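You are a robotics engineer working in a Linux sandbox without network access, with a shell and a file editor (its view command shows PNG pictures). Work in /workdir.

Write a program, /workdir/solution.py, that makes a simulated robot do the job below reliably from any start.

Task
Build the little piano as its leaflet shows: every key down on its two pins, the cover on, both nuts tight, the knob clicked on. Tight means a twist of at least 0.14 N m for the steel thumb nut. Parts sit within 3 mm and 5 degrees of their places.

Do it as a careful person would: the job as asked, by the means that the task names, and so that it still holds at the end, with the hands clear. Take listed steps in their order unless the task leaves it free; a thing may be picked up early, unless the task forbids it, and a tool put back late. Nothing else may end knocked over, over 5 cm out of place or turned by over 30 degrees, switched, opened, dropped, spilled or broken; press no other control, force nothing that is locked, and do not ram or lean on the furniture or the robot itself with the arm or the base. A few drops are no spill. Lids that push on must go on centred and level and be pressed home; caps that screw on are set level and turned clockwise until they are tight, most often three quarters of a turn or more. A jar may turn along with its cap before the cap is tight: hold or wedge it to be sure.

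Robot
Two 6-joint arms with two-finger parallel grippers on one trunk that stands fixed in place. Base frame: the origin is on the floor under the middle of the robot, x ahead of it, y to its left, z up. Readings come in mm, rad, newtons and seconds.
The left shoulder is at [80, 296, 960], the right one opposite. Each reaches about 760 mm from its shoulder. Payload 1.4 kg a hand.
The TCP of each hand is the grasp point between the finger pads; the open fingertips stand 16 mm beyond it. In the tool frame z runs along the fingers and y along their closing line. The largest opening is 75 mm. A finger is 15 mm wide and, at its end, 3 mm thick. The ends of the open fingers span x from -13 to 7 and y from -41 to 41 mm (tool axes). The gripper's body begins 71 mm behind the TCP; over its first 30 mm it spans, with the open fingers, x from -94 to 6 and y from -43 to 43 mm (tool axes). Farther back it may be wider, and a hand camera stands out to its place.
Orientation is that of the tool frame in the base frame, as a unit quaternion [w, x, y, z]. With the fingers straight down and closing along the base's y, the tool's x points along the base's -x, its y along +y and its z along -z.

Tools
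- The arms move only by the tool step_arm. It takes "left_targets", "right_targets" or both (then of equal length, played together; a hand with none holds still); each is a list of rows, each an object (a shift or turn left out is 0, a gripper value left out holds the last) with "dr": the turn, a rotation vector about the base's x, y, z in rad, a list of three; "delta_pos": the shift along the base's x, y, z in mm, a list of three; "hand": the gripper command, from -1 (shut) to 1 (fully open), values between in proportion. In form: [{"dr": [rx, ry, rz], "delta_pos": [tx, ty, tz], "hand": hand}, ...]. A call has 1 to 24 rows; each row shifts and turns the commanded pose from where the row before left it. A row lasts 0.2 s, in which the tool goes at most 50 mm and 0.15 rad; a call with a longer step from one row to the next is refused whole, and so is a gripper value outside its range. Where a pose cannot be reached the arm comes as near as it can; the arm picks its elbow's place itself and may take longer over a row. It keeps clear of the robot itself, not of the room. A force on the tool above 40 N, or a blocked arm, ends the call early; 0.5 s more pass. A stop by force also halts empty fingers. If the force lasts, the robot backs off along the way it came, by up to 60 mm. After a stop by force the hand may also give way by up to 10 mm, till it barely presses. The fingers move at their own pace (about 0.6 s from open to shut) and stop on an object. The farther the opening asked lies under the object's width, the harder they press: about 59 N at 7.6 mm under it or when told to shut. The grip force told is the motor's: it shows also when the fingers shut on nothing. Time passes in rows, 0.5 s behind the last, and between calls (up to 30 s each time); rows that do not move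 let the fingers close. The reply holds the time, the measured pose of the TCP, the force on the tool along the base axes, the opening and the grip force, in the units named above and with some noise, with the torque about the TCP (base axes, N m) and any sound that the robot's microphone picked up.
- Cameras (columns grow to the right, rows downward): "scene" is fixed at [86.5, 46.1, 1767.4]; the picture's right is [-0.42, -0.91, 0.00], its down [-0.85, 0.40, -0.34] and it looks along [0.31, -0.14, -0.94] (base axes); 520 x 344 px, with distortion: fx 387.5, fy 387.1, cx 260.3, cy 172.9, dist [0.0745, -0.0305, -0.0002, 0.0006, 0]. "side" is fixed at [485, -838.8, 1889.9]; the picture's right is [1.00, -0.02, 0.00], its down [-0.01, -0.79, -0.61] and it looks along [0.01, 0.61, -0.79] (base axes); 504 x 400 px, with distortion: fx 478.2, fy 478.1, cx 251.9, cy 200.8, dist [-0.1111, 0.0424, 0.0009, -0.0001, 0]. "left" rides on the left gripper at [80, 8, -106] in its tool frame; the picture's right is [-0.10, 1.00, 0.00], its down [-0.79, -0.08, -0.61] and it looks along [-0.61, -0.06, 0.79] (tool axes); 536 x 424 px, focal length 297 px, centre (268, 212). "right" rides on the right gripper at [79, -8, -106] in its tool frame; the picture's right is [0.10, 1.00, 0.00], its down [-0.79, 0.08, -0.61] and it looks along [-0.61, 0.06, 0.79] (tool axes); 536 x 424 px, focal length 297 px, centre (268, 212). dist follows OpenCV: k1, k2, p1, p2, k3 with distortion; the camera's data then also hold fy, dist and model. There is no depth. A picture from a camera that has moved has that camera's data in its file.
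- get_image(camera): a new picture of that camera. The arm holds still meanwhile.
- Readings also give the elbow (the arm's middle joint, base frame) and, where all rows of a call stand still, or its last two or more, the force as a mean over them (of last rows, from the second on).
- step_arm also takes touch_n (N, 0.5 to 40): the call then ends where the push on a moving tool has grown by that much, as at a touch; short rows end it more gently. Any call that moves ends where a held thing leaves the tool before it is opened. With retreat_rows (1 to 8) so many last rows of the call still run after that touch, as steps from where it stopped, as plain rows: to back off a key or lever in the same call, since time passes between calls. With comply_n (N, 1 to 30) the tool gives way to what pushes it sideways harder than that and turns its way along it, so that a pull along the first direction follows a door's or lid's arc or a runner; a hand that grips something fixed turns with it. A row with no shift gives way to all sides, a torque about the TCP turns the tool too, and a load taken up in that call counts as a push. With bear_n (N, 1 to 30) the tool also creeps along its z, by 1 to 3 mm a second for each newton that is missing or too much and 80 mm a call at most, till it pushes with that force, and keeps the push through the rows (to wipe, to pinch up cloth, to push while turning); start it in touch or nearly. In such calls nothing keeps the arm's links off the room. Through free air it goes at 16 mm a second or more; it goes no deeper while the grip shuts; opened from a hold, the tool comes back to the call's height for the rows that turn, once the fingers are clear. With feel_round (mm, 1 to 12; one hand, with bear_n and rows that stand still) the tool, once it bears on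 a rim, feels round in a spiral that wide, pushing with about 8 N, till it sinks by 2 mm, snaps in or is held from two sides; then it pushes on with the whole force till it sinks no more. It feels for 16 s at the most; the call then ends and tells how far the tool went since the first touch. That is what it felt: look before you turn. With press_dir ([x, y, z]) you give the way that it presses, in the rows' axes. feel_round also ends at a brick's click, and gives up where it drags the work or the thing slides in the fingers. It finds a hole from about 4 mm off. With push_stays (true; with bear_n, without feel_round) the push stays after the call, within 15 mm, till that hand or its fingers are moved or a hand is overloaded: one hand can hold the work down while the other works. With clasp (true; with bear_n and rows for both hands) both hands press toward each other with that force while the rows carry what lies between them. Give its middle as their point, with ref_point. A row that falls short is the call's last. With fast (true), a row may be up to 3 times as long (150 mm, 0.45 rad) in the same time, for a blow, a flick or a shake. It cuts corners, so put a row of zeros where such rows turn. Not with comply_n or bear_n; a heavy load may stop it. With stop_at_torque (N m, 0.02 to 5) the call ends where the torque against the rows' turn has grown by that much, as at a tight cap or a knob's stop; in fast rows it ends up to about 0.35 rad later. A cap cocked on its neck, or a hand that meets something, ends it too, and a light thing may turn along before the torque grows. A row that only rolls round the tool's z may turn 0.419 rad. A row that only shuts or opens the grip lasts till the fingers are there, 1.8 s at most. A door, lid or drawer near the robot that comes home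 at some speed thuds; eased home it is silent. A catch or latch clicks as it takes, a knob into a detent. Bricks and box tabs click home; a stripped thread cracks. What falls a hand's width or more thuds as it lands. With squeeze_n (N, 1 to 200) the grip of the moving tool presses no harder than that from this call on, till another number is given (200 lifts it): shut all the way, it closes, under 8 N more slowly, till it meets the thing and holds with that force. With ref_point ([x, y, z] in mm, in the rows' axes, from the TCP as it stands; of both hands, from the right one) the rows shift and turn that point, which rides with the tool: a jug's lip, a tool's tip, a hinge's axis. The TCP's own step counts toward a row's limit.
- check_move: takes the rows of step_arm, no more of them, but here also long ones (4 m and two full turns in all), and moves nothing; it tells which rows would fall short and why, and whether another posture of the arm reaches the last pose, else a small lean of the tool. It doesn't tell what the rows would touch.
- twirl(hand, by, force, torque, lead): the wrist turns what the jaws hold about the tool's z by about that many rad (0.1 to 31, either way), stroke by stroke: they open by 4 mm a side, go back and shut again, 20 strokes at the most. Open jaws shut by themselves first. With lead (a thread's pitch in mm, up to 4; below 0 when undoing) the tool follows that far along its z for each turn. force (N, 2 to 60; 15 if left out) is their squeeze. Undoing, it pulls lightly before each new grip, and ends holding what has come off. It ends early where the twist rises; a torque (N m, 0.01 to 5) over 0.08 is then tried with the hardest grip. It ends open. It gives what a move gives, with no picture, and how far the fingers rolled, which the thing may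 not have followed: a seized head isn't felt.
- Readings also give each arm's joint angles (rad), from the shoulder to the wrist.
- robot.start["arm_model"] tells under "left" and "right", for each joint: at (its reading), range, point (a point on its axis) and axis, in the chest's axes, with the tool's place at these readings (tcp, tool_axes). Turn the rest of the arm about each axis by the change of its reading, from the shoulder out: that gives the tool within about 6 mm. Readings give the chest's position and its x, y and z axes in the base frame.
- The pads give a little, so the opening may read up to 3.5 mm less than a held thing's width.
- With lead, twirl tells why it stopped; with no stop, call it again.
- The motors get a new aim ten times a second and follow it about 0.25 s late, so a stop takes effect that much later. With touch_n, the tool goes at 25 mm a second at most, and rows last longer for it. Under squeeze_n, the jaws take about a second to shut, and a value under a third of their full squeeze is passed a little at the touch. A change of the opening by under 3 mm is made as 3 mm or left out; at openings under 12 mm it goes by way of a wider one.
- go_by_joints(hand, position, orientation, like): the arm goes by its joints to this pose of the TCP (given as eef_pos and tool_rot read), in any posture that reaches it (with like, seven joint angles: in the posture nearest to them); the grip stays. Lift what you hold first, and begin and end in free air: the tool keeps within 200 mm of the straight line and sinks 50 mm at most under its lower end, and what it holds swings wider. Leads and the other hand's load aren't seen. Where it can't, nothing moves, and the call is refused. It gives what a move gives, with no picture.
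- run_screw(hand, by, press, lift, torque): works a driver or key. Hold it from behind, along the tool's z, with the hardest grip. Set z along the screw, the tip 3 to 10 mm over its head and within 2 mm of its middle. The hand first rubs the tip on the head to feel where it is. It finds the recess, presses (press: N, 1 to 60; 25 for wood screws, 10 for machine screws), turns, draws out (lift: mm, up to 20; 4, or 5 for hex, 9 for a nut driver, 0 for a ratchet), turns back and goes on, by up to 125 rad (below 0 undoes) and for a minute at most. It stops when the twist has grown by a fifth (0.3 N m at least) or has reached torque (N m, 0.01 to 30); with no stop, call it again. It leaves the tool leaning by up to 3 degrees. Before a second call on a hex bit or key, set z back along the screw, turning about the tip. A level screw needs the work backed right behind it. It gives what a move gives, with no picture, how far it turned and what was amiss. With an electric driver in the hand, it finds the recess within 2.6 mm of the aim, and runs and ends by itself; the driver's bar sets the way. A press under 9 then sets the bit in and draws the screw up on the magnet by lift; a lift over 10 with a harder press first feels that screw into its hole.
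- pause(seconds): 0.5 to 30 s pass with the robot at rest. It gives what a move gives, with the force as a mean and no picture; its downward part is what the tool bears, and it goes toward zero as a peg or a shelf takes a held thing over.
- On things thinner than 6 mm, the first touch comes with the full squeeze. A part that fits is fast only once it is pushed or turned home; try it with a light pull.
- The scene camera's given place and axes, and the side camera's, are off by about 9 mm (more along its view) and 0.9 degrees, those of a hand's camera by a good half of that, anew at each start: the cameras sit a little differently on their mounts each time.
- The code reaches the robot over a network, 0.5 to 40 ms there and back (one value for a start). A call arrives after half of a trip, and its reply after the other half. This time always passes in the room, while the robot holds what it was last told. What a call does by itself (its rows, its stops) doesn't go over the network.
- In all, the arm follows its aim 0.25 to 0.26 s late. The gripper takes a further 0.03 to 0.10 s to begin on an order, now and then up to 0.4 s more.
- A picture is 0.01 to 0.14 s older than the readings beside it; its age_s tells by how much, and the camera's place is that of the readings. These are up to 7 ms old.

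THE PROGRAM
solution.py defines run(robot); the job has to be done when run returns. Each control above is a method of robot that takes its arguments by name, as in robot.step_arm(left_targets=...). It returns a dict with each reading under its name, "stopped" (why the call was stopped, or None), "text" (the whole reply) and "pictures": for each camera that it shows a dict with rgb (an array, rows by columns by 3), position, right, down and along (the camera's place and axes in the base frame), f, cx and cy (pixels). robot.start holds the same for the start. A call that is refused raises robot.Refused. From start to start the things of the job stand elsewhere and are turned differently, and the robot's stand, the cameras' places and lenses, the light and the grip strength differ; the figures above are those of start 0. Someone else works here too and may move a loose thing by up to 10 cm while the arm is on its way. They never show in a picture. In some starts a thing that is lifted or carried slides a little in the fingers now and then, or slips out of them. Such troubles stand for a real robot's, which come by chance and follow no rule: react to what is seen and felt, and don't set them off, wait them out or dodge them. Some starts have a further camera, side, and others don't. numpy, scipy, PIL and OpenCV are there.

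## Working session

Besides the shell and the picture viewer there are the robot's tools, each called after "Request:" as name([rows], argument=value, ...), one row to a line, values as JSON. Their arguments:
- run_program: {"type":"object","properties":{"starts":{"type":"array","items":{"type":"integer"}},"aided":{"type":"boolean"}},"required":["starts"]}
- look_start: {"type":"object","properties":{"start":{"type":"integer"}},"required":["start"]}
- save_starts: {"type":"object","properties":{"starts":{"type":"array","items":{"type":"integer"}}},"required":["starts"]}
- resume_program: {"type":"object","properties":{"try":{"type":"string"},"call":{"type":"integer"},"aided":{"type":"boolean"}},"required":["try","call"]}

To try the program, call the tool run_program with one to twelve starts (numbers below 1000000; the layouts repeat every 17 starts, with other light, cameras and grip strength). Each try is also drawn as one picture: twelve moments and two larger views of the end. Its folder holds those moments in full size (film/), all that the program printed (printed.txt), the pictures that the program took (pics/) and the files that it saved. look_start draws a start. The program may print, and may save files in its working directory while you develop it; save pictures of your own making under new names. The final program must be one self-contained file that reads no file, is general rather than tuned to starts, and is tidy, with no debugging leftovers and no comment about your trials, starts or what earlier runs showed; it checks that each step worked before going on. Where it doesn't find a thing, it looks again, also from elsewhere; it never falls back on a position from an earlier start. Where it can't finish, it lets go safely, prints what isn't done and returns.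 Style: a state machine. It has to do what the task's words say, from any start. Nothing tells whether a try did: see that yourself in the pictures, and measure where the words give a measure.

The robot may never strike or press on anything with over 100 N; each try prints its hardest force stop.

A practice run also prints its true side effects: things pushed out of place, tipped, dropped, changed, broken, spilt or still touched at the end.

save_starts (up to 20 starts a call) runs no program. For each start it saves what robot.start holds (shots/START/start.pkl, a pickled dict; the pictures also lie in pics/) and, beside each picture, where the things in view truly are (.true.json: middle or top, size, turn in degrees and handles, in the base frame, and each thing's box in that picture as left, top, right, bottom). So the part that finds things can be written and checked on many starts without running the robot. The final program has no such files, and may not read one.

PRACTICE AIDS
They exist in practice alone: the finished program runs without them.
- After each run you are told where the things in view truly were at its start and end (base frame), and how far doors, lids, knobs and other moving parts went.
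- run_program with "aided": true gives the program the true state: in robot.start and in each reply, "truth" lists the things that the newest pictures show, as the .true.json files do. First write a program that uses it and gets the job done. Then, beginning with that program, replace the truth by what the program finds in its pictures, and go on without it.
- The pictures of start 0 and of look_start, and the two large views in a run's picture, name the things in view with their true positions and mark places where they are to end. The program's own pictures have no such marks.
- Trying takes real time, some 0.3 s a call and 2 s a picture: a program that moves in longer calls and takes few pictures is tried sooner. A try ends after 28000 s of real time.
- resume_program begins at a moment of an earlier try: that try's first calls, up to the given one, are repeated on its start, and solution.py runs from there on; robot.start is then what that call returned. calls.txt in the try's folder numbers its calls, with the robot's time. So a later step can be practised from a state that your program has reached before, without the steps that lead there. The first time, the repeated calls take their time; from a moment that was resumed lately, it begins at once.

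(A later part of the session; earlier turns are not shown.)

```bash
cd /workdir && cat src/b_shapes.py; cat dev.py; cat tr.py; cat pm2.py
```

```text
# --------------------------------------------------------------------------
# The kit. Every frame has its origin on the thing's underside; x runs from
# the low to the high notes, y from the keys' fronts to their tails.
# --------------------------------------------------------------------------
TABLE = 740.0
BOARD = 13.8
CHEEK = 25.4
PITCH = 21.0
KEY_PLAY = 1.8 * DEG
PIN_ROW = 100.0
PIN_TOP = 31.8
TOWER = 37.9
STUD_TOP = 53.0
STUDS = ((-96.0, 103.0), (96.0, 103.0))
SHAFT = (-104.0, 25.0)
SHAFT_TOP = 34.5
WHITE_X = [(i - 3.5) * PITCH for i in range(8)]
BLACK_X = [(i - 3) * PITCH for i in (0, 1, 3, 4, 5)]
NOWHERE = np.zeros(3)

# How a face stands out from what lies beyond its edge.
BRIGHT, DARK, ANY, RED = range(4)


class Shape:
    """A rigid thing as the boxes that it fills and as samples of its edges.

    An edge runs with its face on the left. It shows while that face is turned to
    the eye and the face behind it, if one is given, is turned away.
    """

    def __init__(self, name, boxes, tints=(), turns=True):
        self.name, self.tints, self.turns = name, tints, turns
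        self.boxes = np.array(boxes, float).reshape(-1, 2, 3)
        self.samples, self.holes, self.bores = np.zeros((0, 15)), [], []

    def add(self, points, tangents, contrast, facing, backing=NOWHERE, radius=0.0):
        columns = [np.broadcast_to(c, (len(points), 3)) for c in (points, tangents, facing, backing)]
        group = self.samples[-1, 14] + 1 if len(self.samples) else 0
        extra = np.tile([radius, contrast, group], (len(points), 1))
        self.samples = np.vstack([self.samples, np.hstack(columns + [extra])])

    def edge(self, a, b, contrast, facing=NOWHERE, backing=NOWHERE, radius=0.0):
        a, b = np.array(a, float), np.array(b, float)
        length = np.linalg.norm(b - a)
        trim = min(1.5, 0.3 * length)
        steps = np.linspace(trim, length - trim, max(2, round(1.5 * math.sqrt(length))))
        self.add(a + steps[:, None] * unit(b - a), unit(b - a), contrast, facing, backing, radius)

    def face(self, outline, z, contrast):
        for a, b in zip(outline, np.roll(outline, -1, 0)):
            self.edge((*a, z), (*b, z), contrast, UP)

    def walls(self, outline, z0, z1, contrast, radius=0.0, rim=False):
        """The foot of each wall, its upright outlines and, with rim, its top outline."""
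        corners = np.c_[outline, np.zeros(len(outline))]
        ends = np.roll(corners, -1, 0)
        normals = unit(np.cross(ends - corners, UP))
        for i, (a, b, normal) in enumerate(zip(corners, ends, normals)):
            self.edge(a + z0 * UP, b + z0 * UP, contrast, normal, radius=radius)
            after = normals[(i + 1) % len(normals)]
            if np.cross(normal, after)[2] > 0:
                self.edge(b + z0 * UP, b + z1 * UP, contrast, normal, after, radius)
                self.edge(b + z1 * UP, b + z0 * UP, contrast, after, normal, radius)
            if rim:
                self.edge(a + z1 * UP, b + z1 * UP, contrast, UP, normal, radius)

    def ring(self, centre, radius, contrast, count=10, part="top"):
        """A circle: a whole top, only its far half, or the near half of a foot.

        With a radius under zero the face lies outside it.
        """
        out = turn(2, (np.arange(count) + 0.5) * 2 * math.pi / count)[:, :, 0]
        self.add(centre + abs(radius) * out, np.sign(radius) * np.cross(UP, out), contrast,
                 out if part == "foot" else UP, out if part == "far" else NOWHERE)

    def hole(self, centre, radius, count=8, contrast=DARK):
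        self.ring(centre, radius, contrast, count)
        self.holes.append(self.samples[-1, 14])
        self.bores.append((*centre[:2], 0))

    def post(self, centre, radius, z0, z1, contrast):
        self.edge((*centre, z0), (*centre, z1), contrast, radius=radius)
        self.edge((*centre, z1), (*centre, z0), contrast, radius=radius)

    def outline(self, margin=0.0):
        (x0, y0, _), (x1, y1, _) = self.boxes[:, 0].min(0), self.boxes[:, 1].max(0)
        return np.c_[rectangle(x0 - margin, x1 + margin, y0 - margin, y1 + margin), np.zeros(4)]

    def rim(self, step=8.0):
        """Points all round its outline, a little over its underside."""
        corners = self.outline() + 3 * UP
        return np.vstack([np.linspace(a, b, math.ceil(np.linalg.norm(b - a) / step), endpoint=False)
                          for a, b in zip(corners, np.roll(corners, -1, 0))])

    @property
    def height(self):
        return self.boxes[:, 1, 2].max()

    @property
    def middle(self):
        return self.outline().mean(0)

    @property
    def core(self):
        return self.middle + self.height / 2 * UP

    def lies(self):
        """Some of the ways in which it may rest on other things."""
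        out = []
        for height, slope in itertools.product((0, 14, 26, 37), (0, 9, -9, 18, -18) if self.turns else (0,)):
            sloped = pose(NOWHERE, turn(int(self is COVER), slope * DEG))
            out.append(shifted(sloped, (height - carry(sloped, self.outline())[:, 2].min()) * UP))
        return [lie for lie in out[1:] if carry(lie, self.middle)[2] < 42]


def rectangle(x0, x1, y0, y1):
    return np.array([(x0, y0), (x1, y0), (x1, y1), (x0, y1)], float)


def white_key(name, left, right):
    """A key whose tail spans left..right; the origin lies between its two holes."""
    outline = [(-10, -100), (10, -100)]
    outline += [(10, -63.5), (right, -63.5)] if right < 10 else []
    outline += [(right, 20), (left, 20)]
    outline += [(left, -63.5), (-10, -63.5)] if left > -10 else []
    shape = Shape(name, [(-10, -100, 0, 10, -63.5, 12), (left, -100, 0, right, 20, 12)],
                  [("light", (0, y, 12)) for y in (-40, -90, -65, -22, 0)])
    shape.face(outline, 12, BRIGHT)
    shape.walls(outline, 0, 12, BRIGHT)
    for y in (-12, 12):
        shape.hole((0, y, 12), 1.6)
    return shape


def black_key():
    shape = Shape("black key", [(-5.1, -63, 0, 5.1, 20, 12), (-4.5, -59, 0, 4.5, -23.7, 20.6)],
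                  [("shade", (0, y, 8)) for y in (-21.5, -55, -38, -4, 13)])
    shape.walls(rectangle(-5.1, 5.1, -62.8, 20), 0, 12, DARK)
    for a, b in itertools.pairwise([(5.3, -23), (5.3, 20.1), (-5.3, 20.1), (-5.3, -23)]):
        shape.edge((*a, 12), (*b, 12), ANY, UP)
    shape.face(rectangle(-4.3, 4.3, -58.4, -24.1), 20.6, ANY)
    for y in (-12, 12):
        shape.hole((0, y, 12.1), 1.55, 12)
    return shape


def key_cover():
    shape = Shape("cover", [(-107, -25, 11, 107, 25, 14), (-84, -20, 0, 84, 10, 11)],
                  [("yellow", (x, -16, 14)) for x in (0, -60, 60, -30, 30)])
    shape.face(rectangle(-75, 75, -18.7, -13.3), 14.2, BRIGHT)
    shape.face(rectangle(-107, 107, -25, 25), 13.85, ANY)
    for x, _ in STUDS:
        shape.hole((x, 0, 13.9), 3.3, 12)
    return shape


def thumb_nut():
    shape = Shape("nut", [(-10.5, -10.5, 0, 10.5, 10.5, 15)],
                  [("spot", (0, 0, 15))] + [("steel", (x, y, 15)) for x, y in rectangle(-5, 5, -5, 5)], False)
    shape.hole((0, 0, 15), 2.95, 16)
    shape.ring((0, 0, 14.5), 10.25, ANY, 24, "far")
    shape.ring((0, 0, 14.2), 10.35, ANY, 24, "foot")
    shape.post((0, 0), 10.3, 4.5, 14, ANY)
    return shape


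def volume_knob():
    shape = Shape("knob", [(-11, -11, 0, 11, 11, 17)], [("cream", (0, 0, 17))], False)
    shape.ring((0, 0, 17), 10.65, BRIGHT, 24)
    shape.ring((0, 0, 0), 11, BRIGHT, 20, "foot")
    shape.post((0, 0), 11, 0, 10, BRIGHT)
    shape.bores.append(NOWHERE)
    return shape


def piano_case():
    shape = Shape("case", [(-122, -6, 0, 108, 128, BOARD), (-122, 122.7, 0, 108, 128, TOWER),
                           (-122, -6, 0, -85.2, 128, CHEEK), (85.2, -6, 0, 108, 128, CHEEK),
                           (-122, 78, 0, -85.2, 128, TOWER), (85.2, 78, 0, 108, 128, TOWER)],
                  [("red", (-104, 50, CHEEK)), ("green", (-7, 61, BOARD)), ("red", (97, 40, CHEEK)),
                   ("red", (-104, 5, CHEEK)), ("red", (97, 5, CHEEK)), ("red", (0, 125, TOWER))])
    left, right, front, back, inner, low, high = -120.95, 106.95, -4.9, 126.8, 86.2, CHEEK - 1, TOWER - 1
    shape.walls(rectangle(left, right, front, back), 4.2, low, RED, 1.0)
    for a, b, z in (((left, 77), (left, front), low), ((left, front), (-inner, front), low),
                    ((-inner, front), (-inner, 77), low), ((-inner, 79), (-inner, 122), high),
                    ((inner, 122), (inner, 79), high), ((inner, 77), (inner, front), low),
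                    ((inner, front), (right, front), low), ((right, front), (right, 77), low),
                    ((right, 79), (right, back), high), ((right, back), (left, back), high),
                    ((left, back), (left, 79), high), ((-85, 123.7), (85, 123.7), high),
                    ((-85, front), (85, front), BOARD - 1)):
        a, b = np.array((*a, z), float), np.array((*b, z), float)
        shape.edge(a, b, RED, UP, unit(np.cross(b - a, UP)), 1.0)
    shape.face(rectangle(-84.1, 84.1, -1, 120.8)[::-1], BOARD, RED)
    for x in WHITE_X:
        shape.ring((x, 25.6, BOARD), 4.34, RED, 8)
    for x in BLACK_X:
        shape.ring((x, 47.9, BOARD), 3.6, RED, 8)
    shape.ring((*SHAFT, SHAFT_TOP), -2.9, RED, 14, "far")
    shape.edge((left, 78.3, TOWER - 0.3), (-inner, 78.3, TOWER - 0.3), ANY, UP)
    shape.edge((inner, 78.3, TOWER - 0.3), (right, 78.3, TOWER - 0.3), ANY, UP)
    return shape


def leaflet():
    """The sheet, with its drawings, leans back from its foot over a flight of boxes."""
    lean = pose((0, 0, 2), turn(0, 60 * DEG))
    shape = Shape("leaflet", [(-212, 0.58 * z, z - 13, 212, 170, z) for z in range(13, 261, 13)],
                  [("pale", carry(lean, (x, y, 0))) for x, y in ((75, 150), (-60, 165), (-185, 40))])
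    drawing = np.array([(-178.5, 206), (-105, 186.5), (-88.5, 226), (-163.5, 241.5)])
    outlines = [drawing + shift for shift in ((0, 0), (134, 0), (268, 0), (0, -87), (134, -87), (268, -87))]
    outlines += [[(-57, 38.5), (38, 12), (57.5, 64), (-36, 87.5)], rectangle(76, 193.5, 11, 79)]
    for outline, contrast in [(rectangle(-210, 210, 0, 297), BRIGHT)] + [(o, DARK) for o in outlines]:
        corners = carry(lean, np.c_[outline, np.zeros(4)])
        for a, b in zip(corners, np.roll(corners, -1, 0)):
            shape.edge(a, b, contrast, lean[:3, 2])
    return shape


LEAFLET = leaflet()
CASE, BLACK, COVER, NUT, KNOB = piano_case(), black_key(), key_cover(), thumb_nut(), volume_knob()
KEY_C = white_key("white key C/F", -10, 4.5)
KEY_D = white_key("white key D/G/A", -4.5, 4.5)
KEY_E = white_key("white key E/B", -4.5, 10)
KEY_TOP = white_key("top white key", -10, 10)
WHITES = (KEY_C, KEY_D, KEY_E, KEY_TOP)
KEYS = WHITES + (BLACK,)

# A finger's outline in the tool frame, y counted from its pad: the back edge from the
# body to the tip, then the outer ridge back to the body.
FINGER = np.array([(-70, 3.2, -58), (-45, 1.8, -30.4), (-7.15, -0.37, 11.7), (5.8, 0, 13.35),
                   (5.8, 2.7, 13.35), (5.6, 7.58, -13.3), (5.9, 24.35, -54.5), (6, 25, -70)])


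def finger_outlines(width):
    return [(FINGER + (0, width / 2, 0)) * (1, side, 1) for side in (1, -1)]


def fingertips_at(point, rotations, normal=NOWHERE):
    """Tool poses that set the lowest bit of the shut fingertips on a point, or just off it along a normal."""
    tips = np.vstack([outline[2:5] for outline in finger_outlines(0)]) @ np.swapaxes(rotations, -1, -2)
    lowest = tips[..., 2:].min(-2, keepdims=True)
    weights = np.exp(lowest - tips[..., 2:])
    middle = (weights * tips).sum(-2) / weights.sum(-2)
    middle[..., 2:] = lowest[..., 0, :]
    bulge = np.where(tips[..., 2] < lowest[..., 0] + 4, (middle[..., None, :] - tips) @ normal, 0).max(-1)
    return pose(point - middle + (bulge[..., None] + 4) * normal, rotations)


def overhang(rotations, normal):
    """How steeply (0 to 2.5) the shut fingers lean over an upright face that their tips are set against."""
    ridges = np.vstack([outline[[1, 5]] - outline[[2, 4]] for outline in finger_outlines(0)])
    ridges = ridges @ np.swapaxes(rotations, -1, -2)
    return np.clip((-(ridges @ normal) / np.maximum(ridges[..., 2], 1e-3)).max(-1), 0, 2.5)


def finger_shape(width):
    shape = Shape("fingers", [])
    for outline in finger_outlines(width):
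        for a, b in zip(outline[1:6], outline[2:7]):
            shape.edge(a, b, ANY)
    return shape
import glob,pickle,sys,time,json
import numpy as np
np.set_printoptions(suppress=True,linewidth=200,precision=2)
from mont import mont
for _f in sorted(glob.glob('/workdir/src/*.py')): exec(compile(open(_f).read(),_f,'exec'))
def drawfit(im,view,shape,at,others=(),sc=2,col=(0,255,0)):
    s,_=view.visible(shape,at,others)
    if len(s):
        for u in (view.project(view.trace(s,at)[0])+.5)*sc-.5: cv2.circle(im,tuple((u*16).astype(int).tolist()),14,col,-1,cv2.LINE_AA,4)
def canvas(view,sc=2,g=0.75):
    return cv2.resize((255*(view.rgb[...,::-1]/255)**g).astype(np.uint8),None,fx=sc,fy=sc,interpolation=cv2.INTER_CUBIC)
def label(im,view,p,t,sc=2):
    u=view.project(p)*sc;return (im.shape[1]-int(u[0]),im.shape[0]-int(u[1])),t
def truth(s):
    th={}
    for f in glob.glob(f'/workdir/shots/{s%17}/pics/*.true.json'):
        for t in json.load(open(f))['things']: th[(t['name'],tuple(t['centre']))]=t
    return list(th.values())
def truepose(t,shape):
    return flat_pose(*t['centre'][:2],740,t['yaw']*DEG)@pose(-shape.middle)
exec(open('/workdir/exp/rec.py').read())
def load(d,ck=None):
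    import re
    L=pickle.load(open(d+'/log.pkl','rb'))
    ck=ck or max(glob.glob(d+'/ck*.pkl'),key=lambda f:int(re.findall(r'ck(\d+)',f)[0]))
    return L,restore(ck)
def views(L,b,lo=0,hi=10**9):
    """yields (call,arm,view) with arm.stance set"""
    for a in b.arms: a.read(L[0][2])
    for i,(n,kw,o) in enumerate(L):
        if isinstance(o,str): continue
        if 'left_eef_pos' in o:
            for a in b.arms: a.read(o)
        if n=='get_image' and kw['camera'] in('left','right') and lo<=i<=hi:
            a=b.arms[kw['camera']=='right'];v=View(o['pictures'][a.side]);v.mask_gripper(a.model.mount(),a.width);yield i,a,v
def up(im,t=''):
    im=cv2.rotate(im,cv2.ROTATE_180);cv2.putText(im,str(t),(3,14),0,.5,(0,255,255),1);return im
Thing.fallen=None;Bench.searches=0;Bench.as_pictured=None
# tr.py run lo hi : per call true-ish tool position, commanded shift, force
from dev import *
import re
d=glob.glob('runs/'+sys.argv[1]+'*')[0];lo,hi=int(sys.argv[2]),int(sys.argv[3]);L=pickle.load(open(d+'/log.pkl','rb'))
base=int(re.findall(r'\[(\d+)',open(d+'/notes.txt').read())[0]) if L[0][2]['time_s']>.01 else 0
cks=sorted((int(re.findall(r'ck(\d+)',f)[0]),f) for f in glob.glob(d+'/ck*.pkl'));f=([f for n,f in cks if n>=hi] or [cks[-1][1]])[0];m=restore(f);b=m.bench
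for i in range(lo,hi+1):
    n,kw,o=L[i-base]
    if n=='get_image' or isinstance(o,str): print(i,n,o if isinstance(o,str) else '');continue
    side=kw.get('hand') or ('left' if 'left_targets' in kw else 'right');a=b.arms[side=='right'];a.read(o);rows=kw.get(side+'_targets',[])
    s=np.sum([r['delta_pos'] for r in rows],0) if rows else n
    tip=carry(a.tool,np.vstack([x[2:5] for x in finger_outlines(a.width)]))[:,2].min()-TABLE
    print(i,side[0],len(rows),np.round(s,1) if rows else n,a.tool[:3,3].round(1),'tip',round(tip,1),'w',a.width,'F',a.force.round(0),o['stopped'] or '')
# pm2.py cols scale run:lo-hi[:n] ... ; env CROP
from dev import *
ims=[];sc=float(sys.argv[2]);c=[int(x) for x in os.environ.get('CROP','0,0,536,424').split(',')]
for a in sys.argv[3:]:
    p=a.split(':');d=glob.glob('runs/*'+p[0])[-1] if not p[0].startswith('0') else glob.glob('runs/'+p[0]+'*')[0]
    import re
    L=pickle.load(open(d+'/log.pkl','rb'));base=int(re.findall(r'\[(\d+)',open(d+'/notes.txt').read())[0]) if L[0][2]['time_s']>.01 else 0
    lo,hi=map(int,p[1].split('-'));K=[i for i in range(lo,min(hi+1,len(L)+base)) if L[i-base][0]=='get_image' and L[i-base][1]['camera'] in('left','right')]
    if len(p)>2: K=[K[j] for j in np.linspace(0,len(K)-1,int(p[2])).astype(int)]
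    for i in K:
        rgb=list(L[i-base][2]['pictures'].values())[0]['rgb']
        im=cv2.rotate((255*(rgb[...,::-1]/255)**.75).astype(np.uint8),cv2.ROTATE_180)[c[1]:c[3],c[0]:c[2]];im=cv2.resize(im,None,fx=sc,fy=sc,interpolation=cv2.INTER_CUBIC);cv2.putText(im,f'{p[0][-2:]} {i}',(3,14),0,.5,(0,255,255),1);ims.append(im)
cv2.imwrite('v/a.png',mont(ims,int(sys.argv[1])))
```

```bash
cd /workdir && for n in 78 69; do echo == $n; grep -nE "TROUBLE|wrench|screw|snap|measure|stopped|survey|DROPTEST|GIVEUP|askew|MOUNT nut|FERRY nut|TIGHTEN" runs/022_start$n/notes.txt | cut -c1-220 | tail -32; done
```

```text
== 78
3:[84 384s] survey True [] 17
79:[440 939s] survey True [] 17
204:[1095 2387s]   measure 1.56
207:[1096 2389s] FERRY nut [ 560. -347.] 0 R at [-2.  0. 18.] yaw -5 tilt 15 [288. -32.]
213:[1137 2434s] MOUNT nut [287. -32.] 95 L at [ 0.  0. 17.] yaw -151 tilt 0 
216:[1161 2458s] == ck 1161 TIGHTEN 14
217:[1162 2459s]   stopped: step_arm stopped in row 7 (left hand): the held thing left the tool; the commanded pose is now the measured one
218:[1163 2460s] TROUBLE TIGHTEN 14 the nut slipped out of the fingers
219:[1171 2476s] survey True [] 17
221:[1172 2477s] MOUNT nut [297. -66.] 0 L at [ 0.  0. 17.] yaw -97 tilt 0 
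224:[1192 2500s] == ck 1192 TIGHTEN 14
259:[1452 4121s]   screw False 
260:[1454 4123s]   measure 1.57
261:[1454 4123s] TROUBLE TIGHTEN 14 the nut does not get tight on the cover
== 69
52:[339 875s] == ck 339 TIGHTEN 14
57:[432 1163s]   stopped: step_arm stopped in row 20 (left hand): the torque grew by the amount asked; the commanded pose is now the measured one
58:[446 1190s]   wrench 0.25 idle 0.03 [-0.05, -0.05, 0.03, 0.16, 0.09, 0.17, 0.19, 0.17, 0.19, 0.21, 0.17, 0.21, 0.3, 0.34] 
59:[448 1193s]   screw True 
60:[450 1196s]   measure 1.0
62:[451 1197s] MOUNT nut [ 410. -348.] 0 R at [ 0.  0. 17.] yaw -8 tilt 0 
65:[473 1226s] == ck 473 TIGHTEN 15
66:[474 1231s] DROPTEST nut [ 462. -159.   83.] 11 16
67:[474 1231s] TROUBLE TIGHTEN 15 the nut slipped out of the fingers
68:[478 1240s] survey True [] 16
69:[478 1240s]   askew []
71:[479 1241s] FERRY nut [ 579. -133.] 0 R at [-4. -3. 18.] yaw 38 tilt 30 [ 516. -213.]
74:[500 1267s] DROPTEST nut [ 544. -182.   41.] 6 15
75:[500 1267s] TROUBLE FERRY 15 the nut slipped out of the fingers
76:[505 1278s] survey True [] 16
77:[505 1278s]   askew []
79:[506 1279s] FERRY nut [ 557. -161.] 0 R at [-2. -1. 18.] yaw 16 tilt 15 [ 513. -221.]
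82:[523 1302s] DROPTEST nut [ 517. -216.   42.] 7 14
83:[523 1302s] TROUBLE FERRY 15 the nut slipped out of the fingers
84:[528 1314s] survey True [] 16
85:[528 1314s]   askew []
87:[529 1315s] MOUNT nut [ 520. -203.] 0 R at [ 0.  0. 17.] yaw -68 tilt 0 
90:[548 1338s] == ck 548 TIGHTEN 15
141:[652 1568s] TROUBLE TIGHTEN 15 the nut does not go into its seat
145:[685 1623s] MOUNT nut [ 506. -210.] 163 R at [ 0.  0. 17.] yaw 128 tilt 0 
148:[705 1648s] == ck 705 TIGHTEN 15
199:[814 1909s] TROUBLE TIGHTEN 15 the nut does not go into its seat
203:[835 1945s] MOUNT nut [ 535. -203.] 147 R at [ 0.  0. 17.] yaw 144 tilt 0 
206:[851 1961s] == ck 851 TIGHTEN 15
231:[1079 2575s]   screw False 
232:[1081 2577s]   measure 5.26
233:[1081 2577s] TROUBLE TIGHTEN 15 the nut does not get tight on the cover
```

```bash
cd /workdir && sed -n 205,262p runs/022_start78/notes.txt | cut -c1-200; CROP=168,170,368,330 python pm2.py 5 1.6 022_start78:1120-1215:15 022_start78:1215-1454:5
```

```text
[1095 2387s]   leans [0.  0.8 1.8 1.8 2.2 1.3 1.5 0.7 0. ]
[1096 2388s] == ck 1096 CHOOSE 14
[1096 2389s] FERRY nut [ 560. -347.] 0 R at [-2.  0. 18.] yaw -5 tilt 15 [288. -32.]
[1113 2404s]   grasp w 19.4 off [-0.9 -0.8  0.1]
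[1115 2406s]    held [-0.2  0.   0.1  0.  -0.   0. ] 19.4 - 0
[1118 2415s]    held = 19.4 case 16
[1136 2433s]   laid
[1137 2434s] == ck 1137 CHOOSE 14
[1137 2434s] MOUNT nut [287. -32.] 95 L at [ 0.  0. 17.] yaw -151 tilt 0 
[1158 2453s]   grasp w 19.4 off [-2.2 -0.7  0.2]
[1160 2456s]    held [-0.3 -0.4  0.4  0.   0.  -0. ] 19.4 case 11
[1161 2458s] == ck 1161 TIGHTEN 14
[1162 2459s]   stopped: step_arm stopped in row 7 (left hand): the held thing left the tool; the commanded pose is now the measured one
[1163 2460s] TROUBLE TIGHTEN 14 the nut slipped out of the fingers
[1171 2476s] survey True [] 17
[1172 2477s] == ck 1172 CHOOSE 14
[1172 2477s] MOUNT nut [297. -66.] 0 L at [ 0.  0. 17.] yaw -97 tilt 0 
[1189 2495s]   grasp w 19.4 off [-0.1 -0.5 -0.2]
[1191 2498s]    held [ 0.4  1.3 -0.7  0.   0.  -0. ] 19.4 case 9
[1192 2500s] == ck 1192 TIGHTEN 14
[1194 2505s]    held = 19.4 case 12
[1196 2508s]    held = 19.4 case 12
[1213 2543s]    held = 19.4 case 14
[1213 2543s]   height [  0.    0.6  10.7   0.1  -0.1 110.8] [ 0.6 10.7] [ 0.9  0.8 -7.6]
[1214 2562s]    orbit 3.0
[1215 2562s]    held = 19.4 case 14
[1215 2562s]   height [ -0.    1.   10.7  -0.   -0.4 110.8] [ 1.  10.7] [ 0.7  0.5 -7.7]
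[1216 2587s]    orbit 5.0
[1217 2588s]    held = 19.4 case 14
[1217 2588s]   height [ -0.    1.1  10.8   0.   -0.1 110.9] [ 1.1 10.8] [ 0.4  0.5 -8. ]
[1221 2598s]    held = 19.4 case 8
[1223 2601s]    held = 19.4 case 14
[1240 2634s]    held = 19.4 case 14
[1240 2634s]   height [ -0.    0.5  10.7   0.1  -0.2 110.7] [ 0.5 10.7] [-0.2 -1.7 -7.3]
[1241 2659s]    orbit 3.0
[1242 2660s]    held = 19.4 case 14
[1242 2660s]   height [ -0.    0.6  10.7   0.2  -0.3 110.5] [ 0.6 10.7] [-0.4 -2.1 -7.4]
[1243 2682s]    orbit 5.0
[1244 2683s]    held = 19.4 case 14
[1244 2683s]   height [  0.1   0.7  10.8   0.2  -0.4 110.6] [ 0.7 10.8] [-0.4 -2.  -7.4]
[1248 2695s]    held = 19.4 case 8
[1250 2699s]    held = 19.4 case 12
[1267 2739s]    held = 19.4 case 14
[1267 2739s]   height [  1.5   1.1  10.8   0.   -0.3 110.9] [ 1.8 10.8] [-0.  -1.5 -7.2]
[1268 2766s]    orbit 3.0
[1269 2767s]    held = 19.4 case 14
[1269 2767s]   height [  1.5   1.1  10.8   0.1  -0.5 111.1] [ 1.9 10.8] [ 0.  -1.9 -7.3]
[1270 2795s]    orbit 5.0
[1271 2796s]    held = 19.4 case 14
[1271 2796s]   height [  1.5   1.3  10.8   0.1  -0.4 111.1] [ 2.  10.8] [-0.2 -2.  -7.3]
[1275 2807s]    held = 19.4 case 8
[1277 2810s]    held = 19.4 case 12
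[1288 2826s]    held = 19.4 case 14
[1288 2826s]   height [ -2.   -0.7   7.9  -0.    0.2 110.6] [2.1 7.9] [ 2.3 -1.4 -0.9]
[1452 4121s]   screw False 
[1454 4123s]   measure 1.57
[1454 4123s] TROUBLE TIGHTEN 14 the nut does not get tight on the cover
[1456 4130s] END count 14 troubles 2
```

View /workdir/v/a.png

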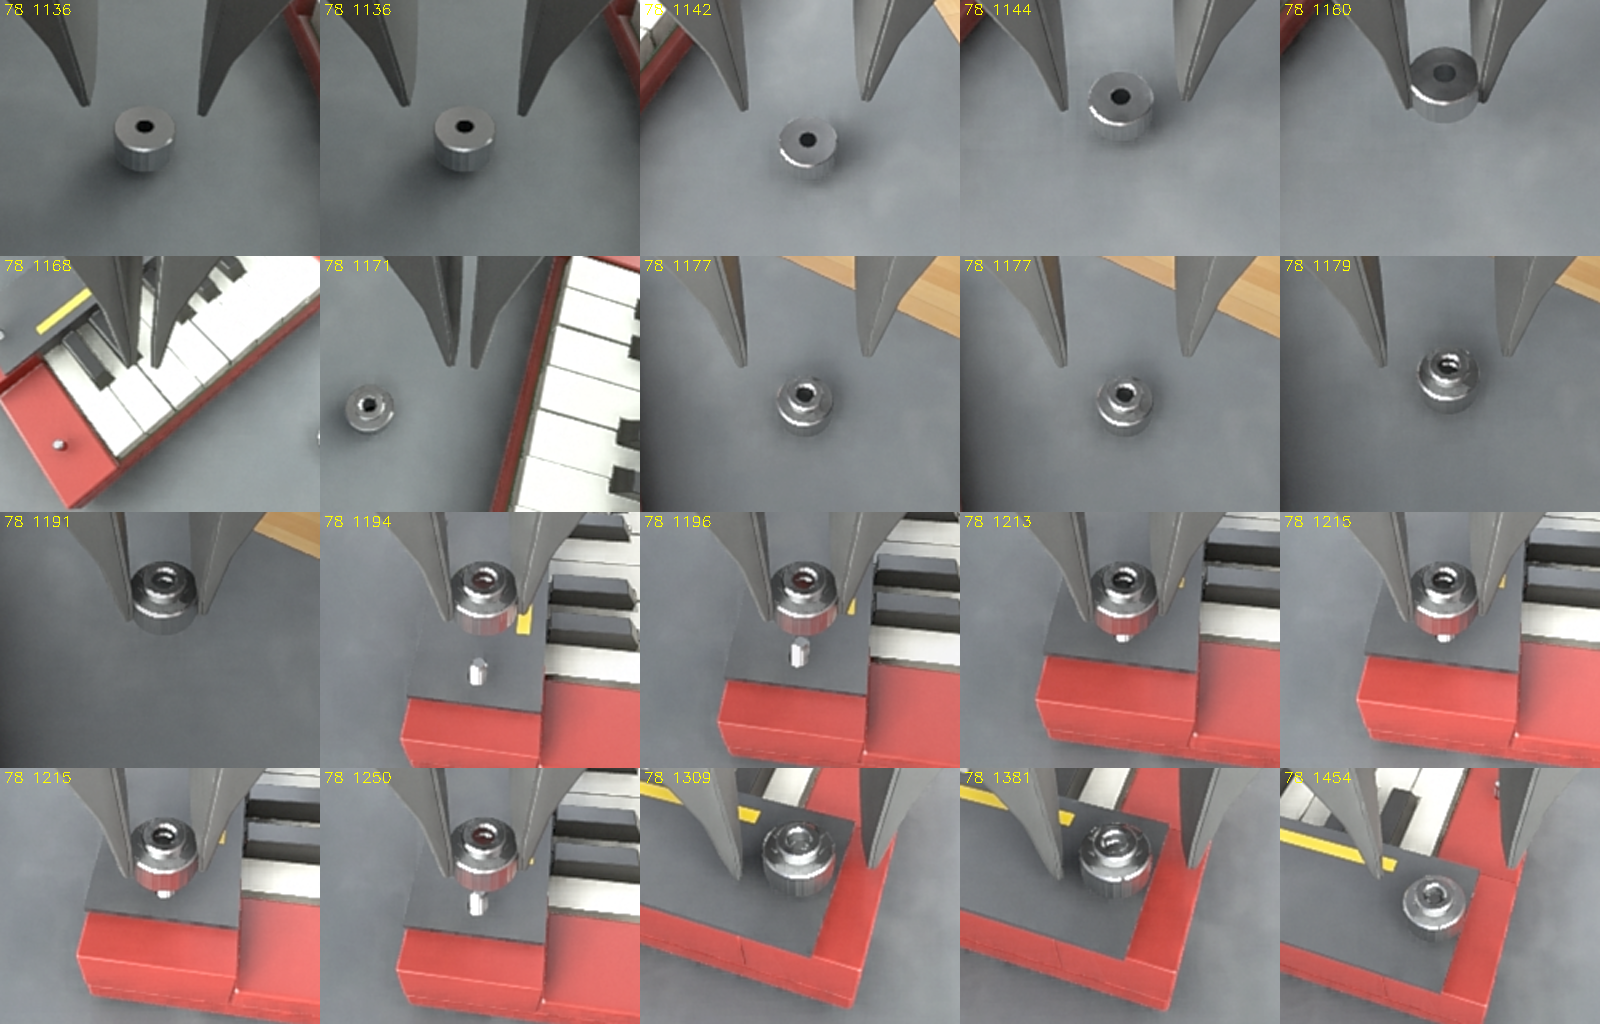

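```bash
cd /workdir && for d in runs/01[5-9]_* runs/02*_*; do if [ -f $d/notes.txt ] && ! grep -q DROPTEST $d/notes.txt; then grep -A3 "slipped out" $d/notes.txt | grep -E "slipped|survey" | cut -c1-110 | sed "s|^|${d#runs/} |"; fi; done; ls runs | cut -c1-3 | uniq -c | tr '\n' ' '
```

```text
020_start34 [1300 3038s] TROUBLE FERRY 13 the cover slipped out of the fingers
020_start34 [1305 3048s] survey True [] 17
020_start38 [937 1882s] TROUBLE SET_DOWN 13 the cover slipped out of the fingers
020_start38 [944 1896s] survey True [] 17
020_start43 [272 741s] TROUBLE SET_DOWN 2 the white key E/B slipped out of the fingers
020_start43 [279 759s] survey True [] 17
021_start51 [551 949s] TROUBLE SET_DOWN 6 the white key E/B slipped out of the fingers
021_start51 [655 1306s] survey False ['white key E/B'] 16
021_start57 [718 955s] TROUBLE FERRY 13 the cover slipped out of the fingers
021_start57 [723 964s] survey True [] 17
021_start60 [1015 1515s] TROUBLE FERRY 12 the black key slipped out of the fingers
021_start60 [1019 1524s] survey True [] 17
021_start60 [1178 1967s] TROUBLE FERRY 13 the cover slipped out of the fingers
021_start60 [1188 1985s] survey True [] 17
022_start65 [1453 2860s] TROUBLE MOUNT 14 the nut slipped out of the fingers
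022_start65 [1460 2876s] survey True [] 17
022_start78 [1163 2460s] TROUBLE TIGHTEN 14 the nut slipped out of the fingers
022_start78 [1171 2476s] survey True [] 17
      1 002       1 003       4 004       1 005       2 006       1 007       1 008       1 009       1 010       1 011       1 012       1 013       4 014       4 015       1 016       1 017       6 018       1 019      12 020      12 021      12 022 # NOTES (dev only)
```

```bash
cd /workdir && cat src/a_geom.py | sed -n 95,175p; cat src/d_belief.py | sed -n 40,220p
```

```text
def unit(v):
    return v / np.maximum(np.linalg.norm(v, axis=-1, keepdims=True), 1e-9)


def tool_turn(yaw, pitch=0.0, roll=0.0):
    """Fingers down, closing across the heading yaw, their tips pitched ahead."""
    return turn(2, yaw) @ turn(0, roll) @ turn(1, -np.asarray(pitch)) @ FINGERS_DOWN


# --------------------------------------------------------------------------
# Arm kinematics: base turn, three pitch joints, wrist swing, tool roll
# --------------------------------------------------------------------------
class Kinematics:
    JOINTS = [0, 1, 3, 4, 5, 6]
    ZERO = np.array([0, 0, 1, 1, 1, 0]) * math.pi / 2
    AXES = (2, 1, 1, 1, 0, 2)

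    def __init__(self, model, chest):
        """Derives the link lengths from the model by turning it to ZERO."""
        at, limits, points, axes = (np.array(model[key], float)[self.JOINTS]
                                    for key in ("at", "range", "point", "axis"))
        t, places, self.sign = pose(chest), [], np.ones(6)
        for i, axis in enumerate(unit(axes)):
            places.append(carry(t, points[i]))
            self.sign[i] = np.sign((t[:3, :3] @ axis)[self.AXES[i]])
            rotation = rot_exp(axis * (self.ZERO[i] - at[i]))
            t = t @ pose(points[i] - rotation @ points[i], rotation)
        tcp = carry(t, model["tcp"])
        self.base = np.r_[places[0][:2], places[1][2]]
        wrist = np.r_[places[5][:2], places[4][2]]
        chain = [self.base, places[1], places[2], places[3], wrist, wrist, tcp]
        self.links = np.diff(chain, axis=0) * [1, 0, 1]
        self.limits = np.sort((limits - self.ZERO[:, None]) * self.sign[:, None], axis=1)
        self.straight = -math.atan2(self.links[2, 0], self.links[2, 2])
        self.limits[2, 0] = max(self.limits[2, 0], self.straight + 0.25)

    def from_reading(self, angles):
        return (np.array(angles)[self.JOINTS] - self.ZERO) * self.sign

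    def frames(self, q):
        """The six joints' frames and the tool's pose; q may be a stack."""
        q = np.asarray(q, float)
        place, rotation, out = self.base, np.eye(3), []
        for i in range(6):
            rotation = rotation @ turn(self.AXES[i], q[..., i])
            out.append(pose(place, rotation))
            place = place + rotation @ self.links[i]
        return out + [pose(place, rotation @ FINGERS_DOWN)]

    def forward(self, q):
        return self.frames(q)[-1]

    def jacobian(self, q):
        frames = self.frames(q)
        axes = np.array([f[:3, k] for f, k in zip(frames, self.AXES)])
        arms = frames[6][:3, 3] - np.array([f[:3, 3] for f in frames[:6]])
        return np.vstack([np.cross(axes, arms).T, axes.T])

    def inverse(self, t):
        """Joint angles for tool poses; the elbow is straight for those out of reach."""
        rotation = t[..., :3, :3] @ FINGERS_DOWN
        wrist = t[..., :3, 3] - rotation @ self.links[5] - self.base
        heading = np.arctan2(wrist[..., 1], wrist[..., 0])
        local = turn(2, -heading) @ rotation
        pitch = np.arctan2(local[..., 0, 2], local[..., 2, 2])
        swing = -np.arcsin(np.clip(local[..., 1, 2], -1, 1))
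        roll = np.arctan2(local[..., 1, 0], local[..., 1, 1])
        drop = -self.links[3, 2]
        x = np.hypot(wrist[..., 0], wrist[..., 1]) - self.links[0, 0] + drop * np.sin(pitch)
        z = wrist[..., 2] + drop * np.cos(pitch)
        upper, fore = np.linalg.norm(self.links[1:3], axis=1)
        cosine = (x * x + z * z - upper ** 2 - fore ** 2) / (2 * upper * fore)
        bend = np.arccos(np.clip(cosine, -1, 1))
        shoulder = np.arctan2(x, z) - np.arctan2(fore * np.sin(bend), upper + fore * np.cos(bend))
        elbow = bend + self.straight
        return np.stack([heading, shoulder, elbow, pitch - shoulder - elbow, swing, roll], -1)

    def room(self, q):
        """How far (rad) the joints stay from their limits and from a straight elbow."""
        return np.minimum(q - self.limits[:, 0], self.limits[:, 1] - q).min(-1)

# Joint readings, and on which side of its play each joint rests (-1..1).
Stance = namedtuple("Stance", "q play")


class ArmModel:
    """Where the tool and the camera truly are for given joint readings."""

    def __init__(self, belief, start, side):
        self.belief = belief
        self.kinematics = Kinematics(start["arm_model"][side], start["chest position"])
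        self.given_mount = inv(read_pose(start, side)) @ camera_pose(start["pictures"][side])
        self.offset = belief.allot([3.5 * DEG] * 6)
        self.footing = belief.allot([10, 10, 10, 1.5 * DEG, 1.5 * DEG, 0.1 * DEG])
        self.mounting = belief.allot([4.5] * 3 + [0.55 * DEG] * 3)
        self.play = belief.allot(np.array([8, 3, 3, 4, 8, 8]) * 0.01 * DEG,
                                 np.array([13, 0, 0, 0, 6, 6]) * 0.01 * DEG)
        self.sag = belief.allot([0.5 * DEG] * 3)
        self.slop = belief.allot([0.08 * DEG, 0.06 * DEG, 0.06 * DEG] + [0.12 * DEG] * 3)
        self.pictured = Stance(np.zeros(6), np.zeros(6))

    def mount(self):
        return self.given_mount @ twist_pose(self.belief.mean[self.mounting])

    def base(self):
        at = self.kinematics.base
        return pose(at) @ twist_pose(self.belief.mean[self.footing]) @ pose(-at)

    def kept(self, q):
        """How much of the slop that the last picture showed still holds at q."""
        return np.exp(-np.linalg.norm(q - self.pictured.q, axis=-1, keepdims=True) / 0.3)

    def levers(self, q):
        frames = self.kinematics.frames(q)
        reach = [np.linalg.norm(f[..., :2, 3] - self.kinematics.base[:2], axis=-1) for f in frames]
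        return np.stack([(reach[5] + reach[6]) / 2 - reach[i] for i in (1, 2, 3)], -1) / 400

    def deviation(self, q, play):
        x = self.belief.mean
        out = x[self.offset] - x[self.play] * play + x[self.slop] * self.kept(q)
        out[..., 1:4] += x[self.sag] * self.levers(q)
        return out

    def tool(self, stance):
        return self.base() @ self.kinematics.forward(stance.q + self.deviation(*stance))

    def angles_for(self, tool, play=0.0):
        """The readings that bring the tool to true poses, and the room that they leave."""
        true = self.kinematics.inverse(inv(self.base()) @ tool)
        q = true - self.deviation(true - self.belief.mean[self.offset], play)
        elbow_room, wrist_room = true[..., 2] - self.kinematics.straight - 0.15, -10 * DEG - true[..., 3]
        return q, np.minimum(self.kinematics.room(q), np.minimum(elbow_room, wrist_room))

    def camera_motion(self, stance):
        """The camera's twist in the base frame for a change of each unknown."""
        frames = self.base() @ np.array(self.kinematics.frames(stance.q + self.deviation(*stance)))
        screws = np.array([adjoint(f)[:, 3 + k] for f, k in zip(frames, Kinematics.AXES)]).T
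        out = np.zeros((6, len(self.belief.mean)))
        out[:, self.offset] = out[:, self.slop] = screws
        out[:, self.play] = -screws * stance.play
        out[:, self.sag] = screws[:, 1:4] * self.levers(stance.q)
        out[:, self.footing] = adjoint(self.base() @ pose(self.kinematics.base))
        out[:, self.mounting] = adjoint(frames[6] @ self.mount())
        return out

    def begin_picture(self, stance):
        moved = np.abs(stance.q - self.pictured.q).max() > 0.0012
        self.belief.fade(self.slop, self.kept(stance.q)[0] * (0.8 if moved else 0.99))
        self.pictured = stance


def read_pose(reply, side):
    w, x, y, z = reply[side + "_tool_rot"]
    return pose(reply[side + "_eef_pos"], Rotation.from_quat([x, y, z, w]).as_matrix())


class Thing:
    """A part of the kit. It lies on the table, flat or askew, is held by an arm or sits on the case."""

    def __init__(self, belief, shape, at, sigma=(30, 30, 0.3)):
        self.belief, self.shape = belief, shape
        self.holder = self.grip = self.carrier = self.seat = self.fallen = None
        self.index = belief.allot(sigma, (*at[:2, 3], yaw_of(at)))
        self.sightings = self.misses = 0
        self.failed_holds = []

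    @property
    def pose(self):
        if self.holder:
            return self.holder.tool @ self.grip
        if self.askew:
            return self.fallen @ twist_pose(self.belief.mean[self.index])
        x, y, yaw = self.belief.mean[self.index]
        if self.carrier:
            return self.carrier.pose @ self.seat @ flat_pose(x, y, 0, yaw)
        return flat_pose(x, y, TABLE, yaw)

    @property
    def lean(self):
        """The angle by which a seated part stands askew."""
        return self.belief.mean[self.index[2]]

    @property
    def middle(self):
        return carry(self.pose, self.shape.middle)

    @property
    def loose(self):
        return not (self.holder or self.carrier)

    @property
    def askew(self):
        return self.fallen is not None

    def motion(self):
        """Its twist in the base frame for a change of each unknown."""
        out = self.carrier.motion() if self.carrier else np.zeros((6, len(self.belief.mean)))
        screws = adjoint(self.pose if self.carrier or self.askew else pose(self.pose[:3, 3]))
        out[:, self.index] = screws if self.askew else screws[:, [0, 1, 5]]
        return out

    def doubt(self, shift, angle):
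        """Allows for the thing having been moved by about so much."""
        sigma = np.repeat((shift, angle), 3) if self.askew else (shift, shift, angle)
        self.belief.cov[self.index, self.index] += np.square(sigma)

    def topple(self, at):
        """Takes it to lie near a pose that is not flat on the table."""
        self.fallen, self.index = at, self.belief.allot([12] * 3 + [0.25] * 3)

    def lay(self, at, shift, angle):
        self.holder = self.carrier = self.fallen = None
        self.index = self.index[:3]
        self.belief.fade(self.index, 0.0)
        self.belief.mean[self.index] = *at[:2, 3], yaw_of(at)
        self.belief.cov[self.index, self.index] = np.square([shift, shift, angle])

    def sit(self, case, seat):
        """Takes it to be on its seat, somewhere within the play of its bores."""
        self.lay(np.eye(4), 0.25, (0.2 if self.shape is COVER else 1.4) * DEG)
        self.carrier, self.seat = case, seat


def sighting_rows(model, stance, thing):
    """Where the camera should see the thing, and how that twists with each unknown."""
    at = thing.pose
    rows = adjoint(inv(at)) @ (thing.motion() - model.camera_motion(stance))
    return inv(model.tool(stance) @ model.mount()) @ at, rows


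def sighting_equation(model, stance, thing, fit):
    """A fit of a thing (of the fingers, for None) as a reading for the filter."""
    if thing is None:
        expected, rows = inv(model.mount()), np.zeros((6, len(model.belief.mean)))
        rows[:, model.mounting] = -adjoint(model.mount())
        wobble = spread_of(0.3, 0.25 * DEG)
    else:
        expected, rows = sighting_rows(model, stance, thing)
        wobble = spread_of(0.04, 0.03 * DEG) if thing.shape is CASE else spread_of(0.3, 0.35 * DEG)
    noise = np.linalg.cholesky(np.eye(6) + fit.root @ wobble @ fit.root.T)
    gap = fit.target - fit.root @ pose_twist(inv(fit.pose) @ expected)
    return np.linalg.solve(noise, fit.root @ rows), np.linalg.solve(noise, gap)


def spread_of(shift, angle):
    return np.diag(np.r_[np.broadcast_to(shift, 3), np.broadcast_to(angle, 3)] ** 2.0)


def replay(belief, shots):
    """Runs the filter over the shots again, linearised about its present mean."""
    about, equations = belief.mean.copy(), []
    for model, stance, sightings in shots:
        about[model.slop] = 0
    belief.mean = about.copy()
    for model, stance, sightings in shots:
        equations.append([sighting_equation(model, stance, *s) for s in sightings])
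    belief.mean, belief.cov = belief.first_mean.copy(), np.diag(belief.first_sigma ** 2)
    for (model, stance, _), shot in zip(shots, equations):
        model.begin_picture(stance)
        for rows, gap in shot:
            belief.absorb(rows, gap - rows @ (belief.mean - about))
```

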